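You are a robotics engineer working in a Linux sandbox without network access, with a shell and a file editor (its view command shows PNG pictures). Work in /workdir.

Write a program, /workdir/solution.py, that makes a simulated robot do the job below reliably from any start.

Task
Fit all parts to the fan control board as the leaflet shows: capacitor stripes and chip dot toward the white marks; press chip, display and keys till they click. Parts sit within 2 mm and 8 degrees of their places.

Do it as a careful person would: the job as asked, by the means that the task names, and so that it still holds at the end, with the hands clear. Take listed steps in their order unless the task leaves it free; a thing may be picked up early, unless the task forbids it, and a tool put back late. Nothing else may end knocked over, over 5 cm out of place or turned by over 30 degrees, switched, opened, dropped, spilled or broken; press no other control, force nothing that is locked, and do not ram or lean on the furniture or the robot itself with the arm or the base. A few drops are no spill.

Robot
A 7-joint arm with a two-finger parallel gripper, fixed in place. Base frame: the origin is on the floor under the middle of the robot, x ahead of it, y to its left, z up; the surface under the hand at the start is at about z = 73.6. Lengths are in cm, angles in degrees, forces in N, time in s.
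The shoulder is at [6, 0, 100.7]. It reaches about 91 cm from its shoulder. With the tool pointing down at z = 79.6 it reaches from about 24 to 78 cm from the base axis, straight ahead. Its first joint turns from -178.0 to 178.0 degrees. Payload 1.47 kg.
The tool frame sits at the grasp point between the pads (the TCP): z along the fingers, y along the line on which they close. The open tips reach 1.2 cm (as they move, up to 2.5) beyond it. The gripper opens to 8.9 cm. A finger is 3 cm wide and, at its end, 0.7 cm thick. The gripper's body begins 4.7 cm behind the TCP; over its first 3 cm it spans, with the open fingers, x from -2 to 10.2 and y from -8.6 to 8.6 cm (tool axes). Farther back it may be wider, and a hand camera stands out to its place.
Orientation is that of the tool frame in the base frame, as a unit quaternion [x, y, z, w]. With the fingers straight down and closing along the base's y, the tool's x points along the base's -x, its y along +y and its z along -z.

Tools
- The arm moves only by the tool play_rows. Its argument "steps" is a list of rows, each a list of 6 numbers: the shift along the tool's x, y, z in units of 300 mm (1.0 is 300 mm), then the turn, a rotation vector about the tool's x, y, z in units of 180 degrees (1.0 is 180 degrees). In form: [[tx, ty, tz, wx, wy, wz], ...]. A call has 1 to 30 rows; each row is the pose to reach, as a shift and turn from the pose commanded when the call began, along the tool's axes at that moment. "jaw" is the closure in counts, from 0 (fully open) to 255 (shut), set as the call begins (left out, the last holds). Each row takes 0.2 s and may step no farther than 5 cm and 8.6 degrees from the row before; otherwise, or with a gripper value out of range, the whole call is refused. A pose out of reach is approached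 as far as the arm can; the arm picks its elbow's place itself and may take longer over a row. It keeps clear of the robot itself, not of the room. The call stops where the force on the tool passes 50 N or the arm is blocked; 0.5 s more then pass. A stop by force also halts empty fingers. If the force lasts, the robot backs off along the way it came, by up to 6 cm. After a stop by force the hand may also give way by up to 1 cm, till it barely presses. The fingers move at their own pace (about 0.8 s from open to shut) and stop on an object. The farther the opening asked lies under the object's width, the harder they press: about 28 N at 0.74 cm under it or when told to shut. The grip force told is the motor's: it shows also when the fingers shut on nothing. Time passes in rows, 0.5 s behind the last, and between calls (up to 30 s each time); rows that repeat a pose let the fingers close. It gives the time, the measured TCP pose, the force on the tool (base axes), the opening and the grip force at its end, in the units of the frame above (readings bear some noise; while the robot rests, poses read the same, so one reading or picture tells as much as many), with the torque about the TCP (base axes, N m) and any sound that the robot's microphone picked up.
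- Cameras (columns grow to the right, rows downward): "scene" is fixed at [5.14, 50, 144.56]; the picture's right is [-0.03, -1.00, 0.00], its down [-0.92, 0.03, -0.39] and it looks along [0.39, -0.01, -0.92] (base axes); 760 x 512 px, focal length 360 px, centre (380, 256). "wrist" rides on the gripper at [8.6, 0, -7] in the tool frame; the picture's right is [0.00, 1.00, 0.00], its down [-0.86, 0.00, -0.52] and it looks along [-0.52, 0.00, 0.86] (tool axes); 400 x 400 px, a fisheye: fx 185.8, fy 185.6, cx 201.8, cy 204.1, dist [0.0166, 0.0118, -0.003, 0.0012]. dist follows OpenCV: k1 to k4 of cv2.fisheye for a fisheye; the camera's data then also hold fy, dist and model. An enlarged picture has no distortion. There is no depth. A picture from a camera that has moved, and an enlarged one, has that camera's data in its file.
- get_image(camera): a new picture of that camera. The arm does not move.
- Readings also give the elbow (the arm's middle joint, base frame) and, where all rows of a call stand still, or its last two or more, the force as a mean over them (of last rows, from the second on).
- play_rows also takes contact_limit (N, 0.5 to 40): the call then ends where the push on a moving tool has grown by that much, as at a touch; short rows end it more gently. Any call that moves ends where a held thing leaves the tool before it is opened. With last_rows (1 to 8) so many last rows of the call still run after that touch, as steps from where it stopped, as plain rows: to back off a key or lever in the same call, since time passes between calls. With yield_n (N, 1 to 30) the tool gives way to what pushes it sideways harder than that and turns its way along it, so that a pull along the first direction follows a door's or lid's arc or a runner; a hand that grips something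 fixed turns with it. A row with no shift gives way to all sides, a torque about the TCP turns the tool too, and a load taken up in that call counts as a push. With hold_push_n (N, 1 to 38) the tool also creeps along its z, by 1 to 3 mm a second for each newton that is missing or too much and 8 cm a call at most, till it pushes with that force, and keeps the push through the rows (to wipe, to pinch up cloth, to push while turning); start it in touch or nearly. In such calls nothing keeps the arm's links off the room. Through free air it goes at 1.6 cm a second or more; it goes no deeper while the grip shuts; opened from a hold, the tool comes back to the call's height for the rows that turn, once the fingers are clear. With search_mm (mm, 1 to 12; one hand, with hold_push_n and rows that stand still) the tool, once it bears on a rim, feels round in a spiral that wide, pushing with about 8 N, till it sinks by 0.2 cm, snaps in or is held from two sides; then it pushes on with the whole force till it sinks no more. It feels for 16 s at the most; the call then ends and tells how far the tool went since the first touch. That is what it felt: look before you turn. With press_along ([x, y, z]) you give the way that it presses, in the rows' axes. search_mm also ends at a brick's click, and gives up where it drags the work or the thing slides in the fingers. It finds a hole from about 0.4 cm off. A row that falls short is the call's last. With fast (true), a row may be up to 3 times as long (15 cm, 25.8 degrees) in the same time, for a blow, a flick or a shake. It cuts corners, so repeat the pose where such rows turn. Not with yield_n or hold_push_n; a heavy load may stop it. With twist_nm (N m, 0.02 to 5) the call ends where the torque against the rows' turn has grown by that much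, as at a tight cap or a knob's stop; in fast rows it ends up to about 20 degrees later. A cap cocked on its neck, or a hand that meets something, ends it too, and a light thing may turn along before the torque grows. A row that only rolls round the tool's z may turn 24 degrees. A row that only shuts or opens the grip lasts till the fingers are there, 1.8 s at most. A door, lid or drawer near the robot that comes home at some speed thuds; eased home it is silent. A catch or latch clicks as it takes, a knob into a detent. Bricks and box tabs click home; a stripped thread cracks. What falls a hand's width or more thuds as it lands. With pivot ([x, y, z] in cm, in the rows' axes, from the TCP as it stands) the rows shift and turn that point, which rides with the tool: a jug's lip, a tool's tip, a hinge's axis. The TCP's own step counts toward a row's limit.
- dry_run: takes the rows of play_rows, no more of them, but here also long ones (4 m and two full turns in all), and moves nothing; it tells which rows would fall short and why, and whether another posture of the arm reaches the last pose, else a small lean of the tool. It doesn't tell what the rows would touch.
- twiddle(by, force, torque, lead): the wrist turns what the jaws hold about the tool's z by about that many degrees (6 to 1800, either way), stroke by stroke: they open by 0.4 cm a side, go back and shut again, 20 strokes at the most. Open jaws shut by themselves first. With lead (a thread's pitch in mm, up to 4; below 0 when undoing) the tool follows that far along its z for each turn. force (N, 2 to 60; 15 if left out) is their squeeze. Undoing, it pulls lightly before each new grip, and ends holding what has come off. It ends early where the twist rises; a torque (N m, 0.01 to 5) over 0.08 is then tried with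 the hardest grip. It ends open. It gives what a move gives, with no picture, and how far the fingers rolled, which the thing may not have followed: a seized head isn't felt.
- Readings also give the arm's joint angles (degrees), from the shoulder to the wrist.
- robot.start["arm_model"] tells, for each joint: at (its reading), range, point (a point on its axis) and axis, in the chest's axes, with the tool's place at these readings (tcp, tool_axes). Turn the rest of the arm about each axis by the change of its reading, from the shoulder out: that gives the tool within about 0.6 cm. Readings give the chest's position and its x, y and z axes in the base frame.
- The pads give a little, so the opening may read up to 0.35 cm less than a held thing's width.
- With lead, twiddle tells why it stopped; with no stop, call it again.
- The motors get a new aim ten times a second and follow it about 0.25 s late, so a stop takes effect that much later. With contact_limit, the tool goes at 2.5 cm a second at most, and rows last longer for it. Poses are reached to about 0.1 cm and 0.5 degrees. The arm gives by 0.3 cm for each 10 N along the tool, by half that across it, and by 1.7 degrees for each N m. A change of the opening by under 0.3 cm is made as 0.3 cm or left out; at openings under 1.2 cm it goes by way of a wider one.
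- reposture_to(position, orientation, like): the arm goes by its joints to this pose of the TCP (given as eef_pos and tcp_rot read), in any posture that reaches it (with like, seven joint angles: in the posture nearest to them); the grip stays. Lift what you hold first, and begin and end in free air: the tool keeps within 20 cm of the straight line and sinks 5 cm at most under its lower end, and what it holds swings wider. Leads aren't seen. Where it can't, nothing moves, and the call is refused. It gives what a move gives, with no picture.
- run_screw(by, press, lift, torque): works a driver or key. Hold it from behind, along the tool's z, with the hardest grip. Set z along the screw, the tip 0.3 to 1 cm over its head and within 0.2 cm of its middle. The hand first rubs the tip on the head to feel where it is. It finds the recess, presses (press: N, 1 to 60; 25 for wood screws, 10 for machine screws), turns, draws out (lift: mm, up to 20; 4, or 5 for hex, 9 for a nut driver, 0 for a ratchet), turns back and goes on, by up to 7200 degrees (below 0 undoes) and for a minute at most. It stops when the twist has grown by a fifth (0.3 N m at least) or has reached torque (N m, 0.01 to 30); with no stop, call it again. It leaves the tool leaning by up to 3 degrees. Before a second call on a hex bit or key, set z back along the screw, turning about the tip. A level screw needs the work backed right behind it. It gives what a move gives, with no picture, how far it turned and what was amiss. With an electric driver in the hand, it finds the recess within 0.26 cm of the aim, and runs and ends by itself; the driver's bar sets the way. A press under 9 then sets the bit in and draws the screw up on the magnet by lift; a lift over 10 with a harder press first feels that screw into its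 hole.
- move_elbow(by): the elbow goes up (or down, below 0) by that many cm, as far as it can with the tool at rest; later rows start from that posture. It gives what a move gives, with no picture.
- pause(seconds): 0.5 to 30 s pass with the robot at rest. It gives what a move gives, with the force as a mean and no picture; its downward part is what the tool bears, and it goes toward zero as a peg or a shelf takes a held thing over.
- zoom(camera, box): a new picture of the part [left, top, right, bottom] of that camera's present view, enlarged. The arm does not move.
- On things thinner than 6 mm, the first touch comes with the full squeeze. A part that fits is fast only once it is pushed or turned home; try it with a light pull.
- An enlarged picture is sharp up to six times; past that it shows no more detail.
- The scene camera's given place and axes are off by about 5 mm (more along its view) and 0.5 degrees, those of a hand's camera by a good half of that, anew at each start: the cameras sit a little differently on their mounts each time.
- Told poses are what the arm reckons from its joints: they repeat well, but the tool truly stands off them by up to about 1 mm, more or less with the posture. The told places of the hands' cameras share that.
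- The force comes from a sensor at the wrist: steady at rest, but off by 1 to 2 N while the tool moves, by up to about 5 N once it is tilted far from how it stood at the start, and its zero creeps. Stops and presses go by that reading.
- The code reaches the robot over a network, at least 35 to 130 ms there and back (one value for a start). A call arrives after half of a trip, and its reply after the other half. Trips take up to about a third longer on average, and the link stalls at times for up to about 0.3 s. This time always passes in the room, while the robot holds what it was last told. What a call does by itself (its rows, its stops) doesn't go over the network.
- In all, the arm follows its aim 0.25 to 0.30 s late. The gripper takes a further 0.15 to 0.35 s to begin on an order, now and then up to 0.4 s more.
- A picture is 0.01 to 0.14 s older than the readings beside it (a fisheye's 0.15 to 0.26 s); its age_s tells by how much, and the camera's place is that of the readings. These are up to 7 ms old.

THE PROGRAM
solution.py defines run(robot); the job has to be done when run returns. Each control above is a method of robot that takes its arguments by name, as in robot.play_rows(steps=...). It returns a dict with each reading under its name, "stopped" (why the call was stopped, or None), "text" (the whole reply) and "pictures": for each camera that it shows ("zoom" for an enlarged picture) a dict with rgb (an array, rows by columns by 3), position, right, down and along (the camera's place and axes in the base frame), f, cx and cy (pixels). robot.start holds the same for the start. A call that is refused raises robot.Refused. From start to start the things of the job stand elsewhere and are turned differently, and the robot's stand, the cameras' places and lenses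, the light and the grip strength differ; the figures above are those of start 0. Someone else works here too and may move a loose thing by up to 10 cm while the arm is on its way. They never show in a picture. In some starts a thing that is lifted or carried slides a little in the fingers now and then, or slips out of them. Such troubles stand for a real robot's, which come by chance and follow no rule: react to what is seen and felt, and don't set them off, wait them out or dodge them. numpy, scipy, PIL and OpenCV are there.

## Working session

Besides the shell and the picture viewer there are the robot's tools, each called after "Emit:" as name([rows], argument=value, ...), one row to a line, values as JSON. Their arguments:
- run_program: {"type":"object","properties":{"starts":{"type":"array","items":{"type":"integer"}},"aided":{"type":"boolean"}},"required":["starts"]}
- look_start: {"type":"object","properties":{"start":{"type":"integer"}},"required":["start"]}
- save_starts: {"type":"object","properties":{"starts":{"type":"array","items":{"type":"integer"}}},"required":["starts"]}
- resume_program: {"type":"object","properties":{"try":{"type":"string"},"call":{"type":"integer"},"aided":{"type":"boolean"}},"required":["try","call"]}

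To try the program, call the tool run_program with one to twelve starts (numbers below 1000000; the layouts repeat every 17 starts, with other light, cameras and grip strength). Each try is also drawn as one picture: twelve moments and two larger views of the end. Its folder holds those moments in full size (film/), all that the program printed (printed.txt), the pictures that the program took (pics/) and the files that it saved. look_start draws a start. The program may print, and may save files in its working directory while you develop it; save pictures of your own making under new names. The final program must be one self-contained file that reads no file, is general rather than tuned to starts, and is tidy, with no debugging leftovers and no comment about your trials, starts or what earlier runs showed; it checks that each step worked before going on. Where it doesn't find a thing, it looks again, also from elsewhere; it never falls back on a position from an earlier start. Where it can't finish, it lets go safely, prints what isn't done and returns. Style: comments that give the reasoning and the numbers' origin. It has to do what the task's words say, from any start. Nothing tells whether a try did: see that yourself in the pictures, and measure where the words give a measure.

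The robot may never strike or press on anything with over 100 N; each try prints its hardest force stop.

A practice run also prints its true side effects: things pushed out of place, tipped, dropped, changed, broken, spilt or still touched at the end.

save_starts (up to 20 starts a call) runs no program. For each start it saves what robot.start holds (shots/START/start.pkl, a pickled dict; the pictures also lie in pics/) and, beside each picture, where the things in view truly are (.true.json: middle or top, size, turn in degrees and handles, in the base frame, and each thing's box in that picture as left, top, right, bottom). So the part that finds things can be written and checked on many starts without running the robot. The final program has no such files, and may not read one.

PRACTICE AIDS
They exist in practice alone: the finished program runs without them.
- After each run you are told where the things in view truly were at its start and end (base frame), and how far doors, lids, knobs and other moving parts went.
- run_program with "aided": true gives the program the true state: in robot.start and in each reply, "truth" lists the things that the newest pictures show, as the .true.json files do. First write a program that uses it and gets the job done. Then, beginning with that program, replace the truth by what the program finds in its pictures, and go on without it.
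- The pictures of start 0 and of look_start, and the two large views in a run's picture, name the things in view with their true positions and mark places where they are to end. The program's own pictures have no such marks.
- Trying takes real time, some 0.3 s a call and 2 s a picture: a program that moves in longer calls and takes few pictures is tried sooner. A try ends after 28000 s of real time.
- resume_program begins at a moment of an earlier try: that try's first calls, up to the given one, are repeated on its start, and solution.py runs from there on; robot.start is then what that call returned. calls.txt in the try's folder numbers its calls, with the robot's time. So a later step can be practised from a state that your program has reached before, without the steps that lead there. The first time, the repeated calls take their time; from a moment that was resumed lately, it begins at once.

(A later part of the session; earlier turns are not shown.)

View /workdir/v/a.png

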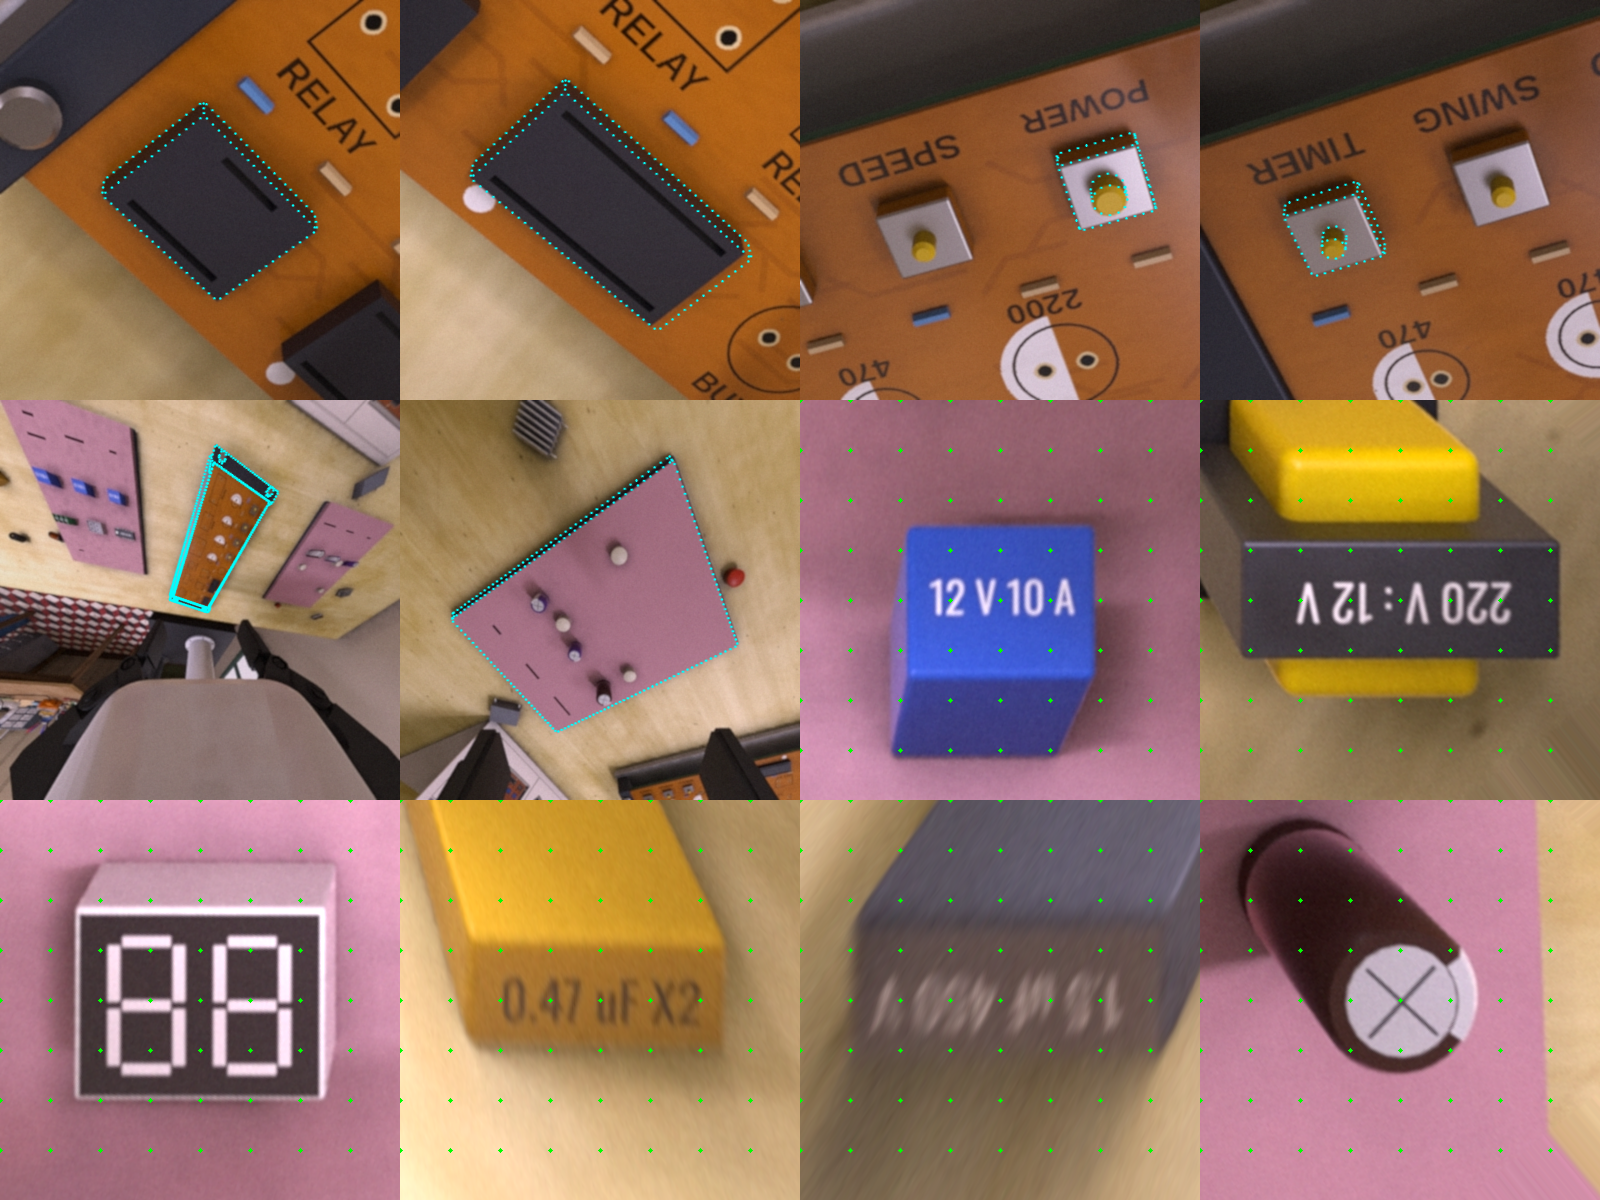

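```bash
cd /workdir && ls -la . src dev && cat dev/base1.py
```

```text
.:
total 52
drwxr-xr-x  9 agent agent 4096 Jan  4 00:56 .
drwxr-xr-x 22 root  root  4096 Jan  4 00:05 ..
drwxr-xr-x  2 agent agent 4096 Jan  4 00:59 dev
drwxr-xr-x  2 agent agent 4096 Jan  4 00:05 pics
drwxr-xr-x  8 agent agent 4096 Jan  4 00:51 runs
drwxr-xr-x 36 agent agent 4096 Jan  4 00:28 shots
-rw-r--r--  1 agent agent 5170 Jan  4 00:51 solution.py
drwxr-xr-x  2 agent agent 4096 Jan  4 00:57 src
drwxr-xr-x  3 agent agent 4096 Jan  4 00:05 start0
-rw-r--r--  1 agent agent  454 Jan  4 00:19 summ.py
drwxr-xr-x  2 agent agent 4096 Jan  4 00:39 v

dev:
total 104
drwxr-xr-x 2 agent agent  4096 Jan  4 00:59 .
drwxr-xr-x 9 agent agent  4096 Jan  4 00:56 ..
-rw-r--r-- 1 agent agent  4397 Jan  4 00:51 ba.py
-rw-r--r-- 1 agent agent  2592 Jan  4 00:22 base0.py
-rw-r--r-- 1 agent agent  4334 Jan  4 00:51 base1.py
-rw-r--r-- 1 agent agent  2743 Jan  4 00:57 cal0.py
-rw-r--r-- 1 agent agent   440 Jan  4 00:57 cal14.pk
-rw-r--r-- 1 agent agent   440 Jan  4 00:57 cal9.pk
-rw-r--r-- 1 agent agent   440 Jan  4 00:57 cal9b.pk
-rw-r--r-- 1 agent agent   540 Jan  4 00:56 common.py
-rw-r--r-- 1 agent agent  5881 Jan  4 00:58 dims.py
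-rw-r--r-- 1 agent agent  2920 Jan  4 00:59 dims2.py
-rw-r--r-- 1 agent agent   928 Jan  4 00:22 mont.py
-rw-r--r-- 1 agent agent 22374 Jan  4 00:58 poses.pk
-rw-r--r-- 1 agent agent  1348 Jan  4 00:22 t1.py
-rw-r--r-- 1 agent agent  1565 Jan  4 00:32 t2.py
-rw-r--r-- 1 agent agent  1889 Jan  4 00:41 t3.py
-rw-r--r-- 1 agent agent   836 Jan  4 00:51 t3b.py

src:
total 32
drwxr-xr-x 2 agent agent 4096 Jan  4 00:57 .
drwxr-xr-x 9 agent agent 4096 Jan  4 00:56 ..
-rw-r--r-- 1 agent agent 4081 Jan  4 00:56 10_geometry.py
-rw-r--r-- 1 agent agent 6613 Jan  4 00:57 20_models.py
-rw-r--r-- 1 agent agent 5317 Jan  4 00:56 30_view.py
-rw-r--r-- 1 agent agent 3634 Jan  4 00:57 40_fit.py
import numpy as np, time, pickle, cv2
from scipy.spatial.transform import Rotation as Rot
def rot(v): return cv2.Rodrigues(np.radians(np.array(v,float)))[0]
def rotvec(R): return Rot.from_matrix(R).as_rotvec(degrees=True)
def pose(p=(0,0,0),R=np.eye(3)):
    T=np.eye(4); T[:3,:3]=R; T[:3,3]=p; return T
inv=np.linalg.inv
def app(T,P): return np.asarray(P,float)@T[:3,:3].T+T[:3,3]
SH=np.array([6,0,100.7]); DOWN=np.diag([1.,-1,-1])
def to_polar(T):
    d=T[:3,3]-SH; a=np.degrees(np.arctan2(d[1],d[0]))
    R=rot([0,0,-a])@T[:3,:3]@DOWN
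    z=R[:,2]; ax=np.array([-z[1],z[0],0]); n=np.linalg.norm(ax)
    sw=ax/max(n,1e-9)*np.degrees(np.arctan2(n,z[2]))
    Q=rot(-sw)@R
    return np.array([a,np.hypot(d[0],d[1]),T[2,3],sw[0],sw[1],np.degrees(np.arctan2(Q[1,0],Q[0,0]))])
def from_polar(c):
    A=rot([0,0,c[0]])
    return pose(A@[c[1],0,0]+[SH[0],SH[1],c[2]],A@rot([c[3],c[4],0])@rot([0,0,c[5]])@DOWN)
class Arm:
    def __init__(s,robot):
        s.r=robot; s.take(robot.start); s.n=0
        s.scene=robot.start.get('pictures',{}).get('scene')
        a=np.arctan2(.5168,.8561)
        s.mount=pose([8.6,0,-7.03],np.array([[0,1,0],[-np.cos(a),0,-np.sin(a)],[-np.sin(a),0,np.cos(a)]]).T)
    def take(s,r):
        s.last=r; s.T=pose(r['eef_pos'],Rot.from_quat(r['tcp_rot']).as_matrix()); return r
    def play(s,Ts,**kw):
        base=s.T
        for k in range(0,len(Ts),30):
            rows=[]
            for T in Ts[k:k+30]:
                D=inv(base)@T; rows.append([float(x) for x in np.r_[D[:3,3]/30,rotvec(D[:3,:3])/180]])
            r=s.take(s.r.play_rows(steps=rows,**kw)); base=T
            if r['stopped']: print('STOP',r['stopped']); break
        return r
    def line(s,T,step=4.,turn=8.,hold=0,**kw):
        d=T[:3,3]-s.T[:3,3]; w=rotvec(s.T[:3,:3].T@T[:3,:3])
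        n=int(max(1,np.ceil(np.linalg.norm(d)/step),np.ceil(np.linalg.norm(w)/turn)))
        return s.play([pose(s.T[:3,3]+d*k/n,s.T[:3,:3]@rot(w*k/n)) for k in range(1,n+1)]+[T]*hold,**kw)
    def shift(s,d,**kw): return s.line(pose(d)@s.T,**kw)
    def go(s,*Ts,hold=0,**kw):
        out=[]; c0=to_polar(s.T)
        for T in Ts:
            c1=to_polar(T)
            P=[from_polar(c0+(c1-c0)*k/8) for k in range(9)]
            n=max(max(np.linalg.norm(a[:3,3]-b[:3,3])/7,np.linalg.norm(rotvec(a[:3,:3].T@b[:3,:3]))/17) for a,b in zip(P,P[1:]))
            n=int(np.ceil(n*8+1e-6))
            out+=[from_polar(c0+(c1-c0)*k/n) for k in range(1,n+1)]; c0=c1
        r=s.play(out+[out[-1]]*hold,fast=True,**kw)
        e=np.linalg.norm(s.T[:3,3]-T[:3,3])
        if e>0.5: print('short',e,r['text'])
        return r
    def save(s,r,key,name):
        pic=dict(r['pictures'][key]); pic['T']=s.T; pic['width']=s.last['width']; pic['q']=s.last['joint angles']; pic['truth']=r.get('truth')
        pickle.dump(pic,open(f'{s.n:03d}_{name}.pkl','wb')); s.n+=1; return pic
    def zoom(s,box,name='z',camera='wrist'):
        return s.save(s.r.zoom(camera=camera,box=[int(np.clip(round(b),0,m)) for b,m in zip(box,[400]*4 if camera=="wrist" else [760,512]*2)]),'zoom',name)
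    def wide(s,name='w'): return s.save(s.r.get_image(camera='wrist'),'wrist',name)
    def pix(s,P):
        v=app(inv(s.T@s.mount),P)
        r=np.hypot(v[0],v[1]); th=np.arctan2(r,v[2]); k=[0.0166,0.0118,-0.003,0.0012]; th=th*(1+k[0]*th**2+k[1]*th**4+k[2]*th**6+k[3]*th**8)
        return np.array([201.8+185.8*th*v[0]/r,204.1+185.6*th*v[1]/r])
    def zoom_at(s,P,times,name='z'):
        u=s.pix(P); h=200/times
        return s.zoom([u[0]-h,u[1]-h,u[0]+h,u[1]+h],name)
    def scene_at(s,P,times=6,name='s'):
        if s.scene is None: s.scene=s.r.get_image(camera='scene')['pictures']['scene']
        w=s.scene; v=np.array([w['right'],w['down'],w['along']])@(np.array(P)-w['position'])
        u=np.array([w['cx'],w['cy']])+w['f']*v[:2]/v[2]
        return s.zoom([u[0]-380/times,u[1]-256/times,u[0]+380/times,u[1]+256/times],name,'scene')
def over(P,twist,back=0,sw=(0,0),x=0):
    c=to_polar(pose(P,DOWN)); c[3:]=[sw[0],sw[1],twist]
    return from_polar(c)@pose([-x,0,-back])
import builtins
def print(*a):
    with open('log.txt','a') as f: builtins.print(*a,file=f)
def brief(r): return {k:v for k,v in r.items() if k not in('text','truth','pictures','chest axes','chest position','elbow','joint angles',"joints allow a turn about the tool's z of",'tcp_rot')}
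```

```bash
cd /workdir && cat src/10_geometry.py src/20_models.py src/30_view.py src/40_fit.py
```

```text
# ---------------------------------------------------------------------------
# Geometry. Lengths are cm, angles degrees, poses 4 x 4 matrices.
# ---------------------------------------------------------------------------

inv, norm = np.linalg.inv, np.linalg.norm
UP = np.array([0.0, 0.0, 1.0])


def rot(vector):
    return cv2.Rodrigues(np.radians(np.array(vector, float)))[0]


def rotvec(matrix):
    return Rotation.from_matrix(matrix[:3, :3]).as_rotvec(degrees=True)


def pose(place=(0, 0, 0), axes=np.eye(3)):
    T = np.eye(4)
    T[:3, :3], T[:3, 3] = axes[:3, :3], place
    return T


def spin(angle):
    return pose(axes=rot(UP * angle))


def apply(T, points):
    return np.asarray(points, float) @ T[:3, :3].T + T[:3, 3]


def unit(v):
    return v / np.maximum(norm(v, axis=-1, keepdims=True), 1e-9)


def heading(v):
    return np.degrees(np.arctan2(v[1], v[0]))


def angle_between(a, b):
    return np.degrees(np.arccos(np.clip(unit(a) @ unit(b), -1, 1)))


def swing(a, b):
    """The shortest turn, as a rotation vector, that takes direction a to b."""
    return unit(np.cross(a, b)) * angle_between(a, b)


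def ring(angles):
    a = np.radians(angles)
    return np.stack([np.cos(a), np.sin(a), np.zeros_like(a)], -1)


def grid(*axes):
    return np.stack(np.meshgrid(*axes, indexing="ij"), -1).reshape(-1, len(axes))


def spaced(half, pitch):
    """Middles of equal cells, about one pitch long, that fill -half..half."""
    n = max(1, round(2 * half / pitch))
    return ((np.arange(n) + 0.5) / n * 2 - 1) * half


Solid = namedtuple("Solid", "centre half round colour")


def box(length, width, low, high, colour=None, x=0.0, y=0.0):
    return Solid(np.array([x, y, (low + high) / 2]),
                 np.array([length, width, high - low]) / 2, False, colour)


def drum(diameter, low, high, colour=None, x=0.0, y=0.0):
    return box(diameter, diameter, low, high, colour, x, y)._replace(round=True)


class Bodies:
    """Placed boxes and drums, for clearances and for lines of sight."""

    def __init__(self, placed):
        """placed: pairs of a pose and the solids that ride on it."""
        rows = [(inv(T @ pose(s.centre)), s) for T, solids in placed for s in solids]
        self.count = len(rows)
        self.frames = np.array([T[:3] for T, _ in rows], np.float32).reshape(-1, 3, 4)
        self.half = np.array([s.half for _, s in rows], np.float32).reshape(-1, 3, 1)
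        self.round = np.array([s.round for _, s in rows], bool)

    def local(self, points):
        """The points in each solid's frame: solids x 3 x points."""
        return self.frames[:, :, :3] @ np.asarray(points, np.float32).T + self.frames[:, :, 3:]

    def distances(self, points):
        """Signed distances: solids x points."""
        p = self.local(points)
        r = self.round
        p[r, 0], p[r, 1] = np.hypot(p[r, 0], p[r, 1]), 0
        out = np.abs(p) - self.half
        return norm(np.maximum(out, 0), axis=1) + np.minimum(out.max(1), 0)

    def distance(self, points):
        return self.distances(points).min(0, initial=99.0)

    def entries(self, eye, points, grow=0.0):
        """Where the lines from the eye (0) to the points (1) enter each solid."""
        start = self.local([eye])
        way = self.local(points) - start + 1e-7
        half = self.half + grow
        a, b = (-half - start) / way, (half - start) / way
        enter, leave = np.minimum(a, b), np.maximum(a, b)
        r = self.round
        if r.any():
            s, w = start[r, :2], way[r, :2]
            speed = (w * w).sum(1, keepdims=True)
            nearest = -(s * w).sum(1, keepdims=True) / speed
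            room = half[r, :1] ** 2 - ((s + nearest * w) ** 2).sum(1, keepdims=True)
            span = np.sign(room) * np.sqrt(np.abs(room) / speed)
            enter[r, :2], leave[r, :2] = nearest - span, nearest + span
        enter, leave = enter.max(1), leave.min(1)
        return np.where((enter < leave) & (enter > 0), enter, np.inf)

    def hide(self, eye, points, grow=0.0):
        return (self.entries(eye, points, grow) < 1).any(0)


# ---------------------------------------------------------------------------
# Shapes. All sizes were measured in calibrated close-up pictures. A part's frame
# lies in the middle of the face that it sits on, z up, pins below; x runs along the
# board (toward the white marks) when the part is fitted.
# ---------------------------------------------------------------------------

PIN_LENGTH, PIN_RADIUS = 0.48, 0.045
EDGE_PITCH = 0.13


class Shape:
    """Boxes and drums with marks on them, and the edges that these show a camera."""

    def __init__(self, name, solids, pins=(), discs=(), lines=(), stripe=0, label=None,
                 period=180, pitch=EDGE_PITCH, hull=None):
        """pins: x, y. discs: x, radius (on top). lines: pairs of points.
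        stripe: half angle of a stripe on the +x side. label: print on the top.
        period: the turn about z after which the part fits again (0: any turn).
        hull: the solids that fingers meet, where simpler than those seen.
        """
        self.name, self.solids, self.pitch = name, solids, pitch
        self.stripe, self.label, self.period = stripe, label, period
        self.pins = [drum(2 * PIN_RADIUS, -PIN_LENGTH, 0, None, x, y) for x, y in pins]
        self.round = solids[0].round
        self.half = np.max([np.abs(s.centre[:2]) + s.half[:2] for s in solids], 0)
        self.height = max(s.centre[2] + s.half[2] for s in solids)
        self.foot = min(s.centre[2] - s.half[2] for s in solids + self.pins)
        self.middle = UP * self.height / 2
        self.radius = np.hypot(self.half[0] if self.round else norm(self.half),
                               self.height / 2 - self.foot)
        self.hull = hull or solids
        self.bodies = Bodies([(pose(), solids)])
        edges = [self.real_edges(s) for s in solids]
        for x, radius in discs:
            out = ring(spaced(180, np.degrees(pitch / radius)))
            edges.append((out * radius + [x, 0, self.height], np.cross(UP, out)))
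        edges += [self.line(a, b) for a, b in lines]
        self.points, self.tangents = (np.vstack(e) for e in zip(*edges))

    def line(self, a, b, pitch=None):
        a, b = np.array(a, float), np.array(b, float)
        steps = spaced(norm(b - a) / 2, pitch or self.pitch)[:, None]
        return (a + b) / 2 + steps * unit(b - a), np.ones_like(steps) * unit(b - a)

    def real_edges(self, solid):
        """Points and tangents on a solid's edges, save those buried or flush in its like."""
        rows = []
        if solid.round:
            out = ring(spaced(180, np.degrees(self.pitch / solid.half[0])))
            rows = [((n + side * UP) * solid.half, n, side * UP) for n in out for side in (-1, 1)]
        else:
            for k, s, t in product(range(3), (-1, 1), (-1, 1)):
                along, n, m = np.roll(np.eye(3), -k, 0) * [[1], [s], [t]]
                rows += [((n + m) * solid.half + along * d, n, m)
                         for d in spaced(solid.half[k], self.pitch)]
        points, n, m = (np.array(column) for column in zip(*rows))
        points = points + solid.centre
        colours = np.array([str(s.colour) for s in self.solids])
        around = []
        for s, t in ((1, 1), (1, -1), (-1, 1)):
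            d = self.bodies.distances(points + 0.01 * (s * n + t * m))
            around.append(np.where(d.min(0) < 0, colours[d.argmin(0)], ""))
        filled = (np.array(around) != "").sum(0)
        flush = (filled == 1) & (np.array(around) == str(solid.colour)).any(0)
        keep = (filled < 3) & ~flush
        return points[keep], np.cross(n, m)[keep]

    def limbs(self, solid, eye, pitch=None, short=0.0):
        """The two lines along which a drum's side turns away from the eye."""
        toward = (eye - solid.centre)[:2]
        off = np.degrees(np.arccos(min(1.0, solid.half[0] / (norm(toward) + 1e-9))))
        sides = solid.centre + ring(heading(toward) + np.array([-off, off])) * solid.half[0]
        return [self.line(p - UP * (solid.half[2] - short), p + UP * solid.half[2], pitch)
                for p in sides]

    def marks(self, eye):
        """The edges that tell a round part's roll: its pins and its stripe."""
        edges = [e for pin in self.pins for e in self.limbs(pin, eye, 0.07, short=0.1)]
        if self.stripe:
            for p in ring(np.array([-self.stripe, self.stripe])) * self.half[0]:
                top = p + UP * self.height
                edges.append(self.line(top - 0.28 * p, top, 0.05))
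                if angle_between(p, (eye - p) * [1, 1, 0]) < 70:
                    edges.append(self.line(p + 0.3 * UP, top - 0.1 * UP))
        return edges

    def edges(self, X, eye, marks_only=False):
        """Points and tangents (base frame) of the edges that the part shows at pose X."""
        eye = apply(inv(X), eye)
        edges = self.marks(eye)
        if not marks_only:
            edges.append((self.points, self.tangents))
            edges += [e for s in self.solids if s.round for e in self.limbs(s, eye)]
        points, tangents = (np.vstack(e) for e in zip(*edges))
        seen = ~self.bodies.hide(eye, points, -0.012)
        return apply(X, points[seen]), tangents[seen] @ X[:3, :3].T

    @cached_property
    def skin(self):
        """Points spread over the faces, and the name of the colour at each."""
        points, colours = [], []
        for s in self.solids:
            if s.colour:
                found = surface(s, 2.6 * self.pitch, rim=False)
                points.append(found)
                colours += [s.colour] * len(found)
        points, colours = np.vstack(points), np.array(colours)
        plain = np.ones(len(points), bool)
        if self.stripe:
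            plain = (np.abs(heading(points.T)) > self.stripe + 10) & (points[:, 2] < self.height)
        return points[plain], colours[plain]


def surface(solid, pitch, rim=True):
    """Points over a solid's faces; with rim, its edges and corners are among them."""
    def steps(half):
        if rim:
            return np.linspace(-half, half, int(np.ceil(2 * half / pitch)) + 1)
        return spaced(half, pitch)

    x, y, z = solid.half
    ends = grid(steps(x), steps(y), (-z, z))
    if solid.round:
        around = ring(spaced(180, np.degrees(pitch / x))) * x
        faces = [ends[norm(ends[:, :2], axis=1) < 0.85 * x]] + [around + UP * h for h in steps(z)]
    else:
        faces = [ends, grid((-x, x), steps(y), steps(z)), grid(steps(x), (-y, y), steps(z))]
    return np.unique(np.vstack(faces).round(4), axis=0) + solid.centre


def pair(spacing):
    return [(-spacing / 2, 0), (spacing / 2, 0)]


# ---------------------------------------------------------------------------
# Pictures
# ---------------------------------------------------------------------------

def camera_pose(picture):
    u, _, v = np.linalg.svd(np.array([picture[k] for k in ("right", "down", "along")]).T)
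    return pose(picture["position"], u @ v)


def to_pixels(lens, p):
    """Camera-frame points to array indices (the told centres count from the corner)."""
    if lens.get("model") == "fisheye":
        radius = np.hypot(p[..., 0], p[..., 1]) + 1e-9
        angle = np.arctan2(radius, p[..., 2])
        gain = angle * np.polyval([*lens["dist"][::-1], 1], angle ** 2) / radius
    else:
        gain = 1 / np.maximum(p[..., 2], 1e-3)
    return (p[..., :2] * gain[..., None] * [lens["f"], lens.get("fy", lens["f"])]
            + [lens["cx"] - 0.5, lens["cy"] - 0.5])


def sample(image, pixels):
    """Bilinear samples at a two-dimensional array of pixel places."""
    return cv2.remap(image, pixels.astype(np.float32), None, cv2.INTER_LINEAR,
                     borderMode=cv2.BORDER_REPLICATE)


def blur(image, sigma):
    return cv2.GaussianBlur(image, (0, 0), sigma)


def tones(rgb):
    """Log brightness, log red/green and log blue/green: shade changes only the first."""
    r, g, b = np.moveaxis(np.log(np.asarray(rgb, np.float32) + 12), -1, 0)
    return np.stack([(r + g + b) / 3, r - g, b - g], -1)


class View:
    """A white-balanced picture, its camera, and the hand that blocks part of it."""

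    # Brightness and two colour differences; the latter weigh more, as shadows lack them.
    OPPONENT = np.array([[0.33, 0.34, 0.33], [1.0, -1.0, 0.0], [-0.4, -0.4, 0.8]], np.float32)

    def __init__(self, rgb, lens, camera, hand, valid=None):
        self.rgb, self.lens, self.hand = rgb, lens, hand
        self.valid = np.ones(rgb.shape[:2], bool) if valid is None else valid
        self.set_camera(camera)

    def set_camera(self, camera):
        self.camera, self.eye, self.inverse = camera, camera[:3, 3], inv(camera)

    def project(self, points):
        return to_pixels(self.lens, apply(self.inverse, points))

    def on_plane(self, pixels, height):
        """Where the rays of an undistorted picture meet a level plane."""
        flat = (np.asarray(pixels) + 0.5 - [self.lens["cx"], self.lens["cy"]]) / self.lens["f"]
        rays = flat @ self.camera[:3, :2].T + self.camera[:3, 2]
        return self.eye + rays * (height - self.eye[2]) / rays[..., 2:]

    def scale(self, point):
        """Pixels per cm at a point."""
        return self.lens["f"] / max(apply(self.inverse, point)[2], 1.0)

    def shows(self, points, others=None):
        """Which points lie in the picture, clear of the hand and of other bodies."""
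        rows, columns = self.valid.shape
        u, v = np.round(np.clip(self.project(points), -1, 9999)).astype(int).T
        seen = (u > 1) & (v > 1) & (u < columns - 2) & (v < rows - 2)
        seen[seen] = self.valid[v[seen], u[seen]]
        for bodies, grow in ((self.hand, 0.0), (others, -0.04)):
            if bodies is not None and bodies.count and seen.any():
                seen[seen] = ~bodies.hide(self.eye, points[seen], grow)
        return seen

    def from_above(self, centre, half, scale):
        """The same picture as if the camera had looked straight down.

        A square of the level plane through the centre fills it at the given pixels
        per cm, so a thing that slides on that plane only shifts in the picture.
        """
        n = 2 * round(half * scale) + 1
        offset = (self.eye - centre) * scale
        lens = {"f": offset[2], "cx": n / 2 + offset[0], "cy": n / 2 - offset[1]}
        flat = View(np.zeros((n, n, 3)), lens, pose(self.eye, rot([180, 0, 0])), None)
        points = flat.on_plane(grid(range(n), range(n))[:, ::-1], centre[2])
        shrink = self.lens["f"] / norm(self.eye - centre) / scale
        source = blur(self.rgb, 0.4 * shrink) if shrink > 1.3 else self.rgb
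        flat.rgb = sample(source, self.project(points).reshape(n, n, 2))
        coarse = points.reshape(n, n, 3)[1::3, 1::3]
        seen = self.shows(coarse.reshape(-1, 3)).reshape(coarse.shape[:2]).astype(np.uint8)
        flat.valid = cv2.erode(cv2.resize(seen, (n, n)), np.ones((5, 5))) > 0
        return flat

    @cached_property
    def slopes(self):
        """Entries xx, xy and yy of the colour gradient's outer product."""
        image = blur(self.rgb @ self.OPPONENT.T, 0.8)
        dx, dy = (cv2.Scharr(image, cv2.CV_32F, *way, scale=1 / 32) for way in ((1, 0), (0, 1)))
        return np.stack([(dx * dx).sum(2), (dx * dy).sum(2), (dy * dy).sum(2)], -1)

    @cached_property
    def grain(self):
        """The gradient that noise and plain texture give."""
        strength = np.sqrt(self.slopes[..., 0] + self.slopes[..., 2])[self.valid]
        return max(np.percentile(strength, 40), 0.4) if strength.size else 1.0

    def slope_across(self, pixels, normals):
        """Gradient along each row's normal, less what belongs to edges that run otherwise."""
        xx, xy, yy = np.moveaxis(sample(self.slopes, pixels), -1, 0)
        nx, ny = normals.T[:, :, None]
        across = np.maximum(xx * nx * nx + 2 * xy * nx * ny + yy * ny * ny, 0)
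        return np.sqrt(across) * (across / (xx + yy + 1e-6)) ** 2


# ---------------------------------------------------------------------------
# Fitting shapes to pictures
# ---------------------------------------------------------------------------

def trace_edges(view, points, tangents, reach):
    """Look across each expected edge for a real one, mostly within reach (cm).

    Gives the normals in the picture, the offsets along them in pixels, and how
    clear each edge is (0 to 1).
    """
    pixels = view.project(points)
    normals = unit(view.project(points + 0.01 * tangents) - pixels) @ [[0, 1], [-1, 0]]
    sigma = max(reach * view.scale(points[0]), 1.0)
    steps = np.arange(-np.ceil(2.5 * sigma), np.ceil(2.5 * sigma) + 1)
    slope = view.slope_across(pixels[:, None] + steps[:, None] * normals[:, None], normals)
    clear = slope ** 2 / (slope ** 2 + (2.5 * view.grain) ** 2)
    peak = (slope[:, 1:-1] >= slope[:, :-2]) & (slope[:, 1:-1] > slope[:, 2:])
    best = (peak * (clear * np.exp(-0.5 * (steps / sigma) ** 2))[:, 1:-1]).argmax(1)
    rows = np.arange(len(points))
    a, b, c = (slope[rows, best + k] for k in range(3))
    offsets = steps[best + 1] + np.clip((c - a) / (2 * (2 * b - a - c) + 1e-6), -0.5, 0.5)
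    return normals, offsets, clear[rows, best + 1] * peak[rows, best], sigma


def seen_edges(shape, X, views, others, marks_only=False):
    for view in views:
        points, tangents = shape.edges(X, view.eye, marks_only)
        seen = view.shows(points, others)
        if seen.sum() > 2:
            yield view, points[seen], tangents[seen]


def edge_support(shape, X, views, others=None, marks_only=False):
    """For each edge point that should be visible: how well the pictures bear it out."""
    found = [np.zeros(0)]
    for view, points, tangents in seen_edges(shape, X, views, others, marks_only):
        _, offsets, clear, sigma = trace_edges(view, points, tangents, 0.27 * shape.pitch)
        found.append(clear * np.exp(-0.5 * (offsets / sigma) ** 2))
    return np.concatenate(found)


def refine(shape, X, views, slack, axes=np.eye(3), others=None, reach=0.1):
    """Pull a pose onto the edges in the pictures.

    slack: how far the pose may plausibly be off, as three shifts and three turns
    about the given axes. A round part may also roll freely about its own axis.
    """
    slack = np.r_[slack[:3], np.radians(slack[3:]), 0.2 if shape.round and shape.period else 1e-6]
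    total = np.zeros(7)
    for reach in np.geomspace(reach, 0.2 * shape.pitch, 7):
        middle = apply(X, shape.middle)
        rows = []
        for view, points, tangents in seen_edges(shape, X, views, others):
            normals, offsets, clear, sigma = trace_edges(view, points, tangents, reach)
            moved = view.project(points + 0.01 * np.eye(3)[:, None]) - view.project(points)
            push = (moved * normals).sum(2).T / 0.01
            lever = np.cross(points - middle, push)
            rows.append(np.c_[np.c_[push @ axes, lever @ axes, lever @ X[:3, 2], offsets] / sigma,
                              clear])
        if not rows:
            break
        rows = np.vstack(rows)
        slopes, offsets, clear = rows[:, :7], rows[:, 7], rows[:, 8]
        step = np.zeros(7)
        for _ in range(4):
            weighted = slopes.T * clear / (1 + 2 * (offsets - slopes @ step) ** 2)
            step = np.linalg.solve(weighted @ slopes + np.diag(slack ** -2.0),
                                   weighted @ offsets - total / slack ** 2)
        total += step
        X = (pose(middle + axes @ step[:3], rot(np.degrees(axes @ step[3:6]))) @ pose(-middle)
             @ X @ spin(np.degrees(step[6])))
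    return X
```

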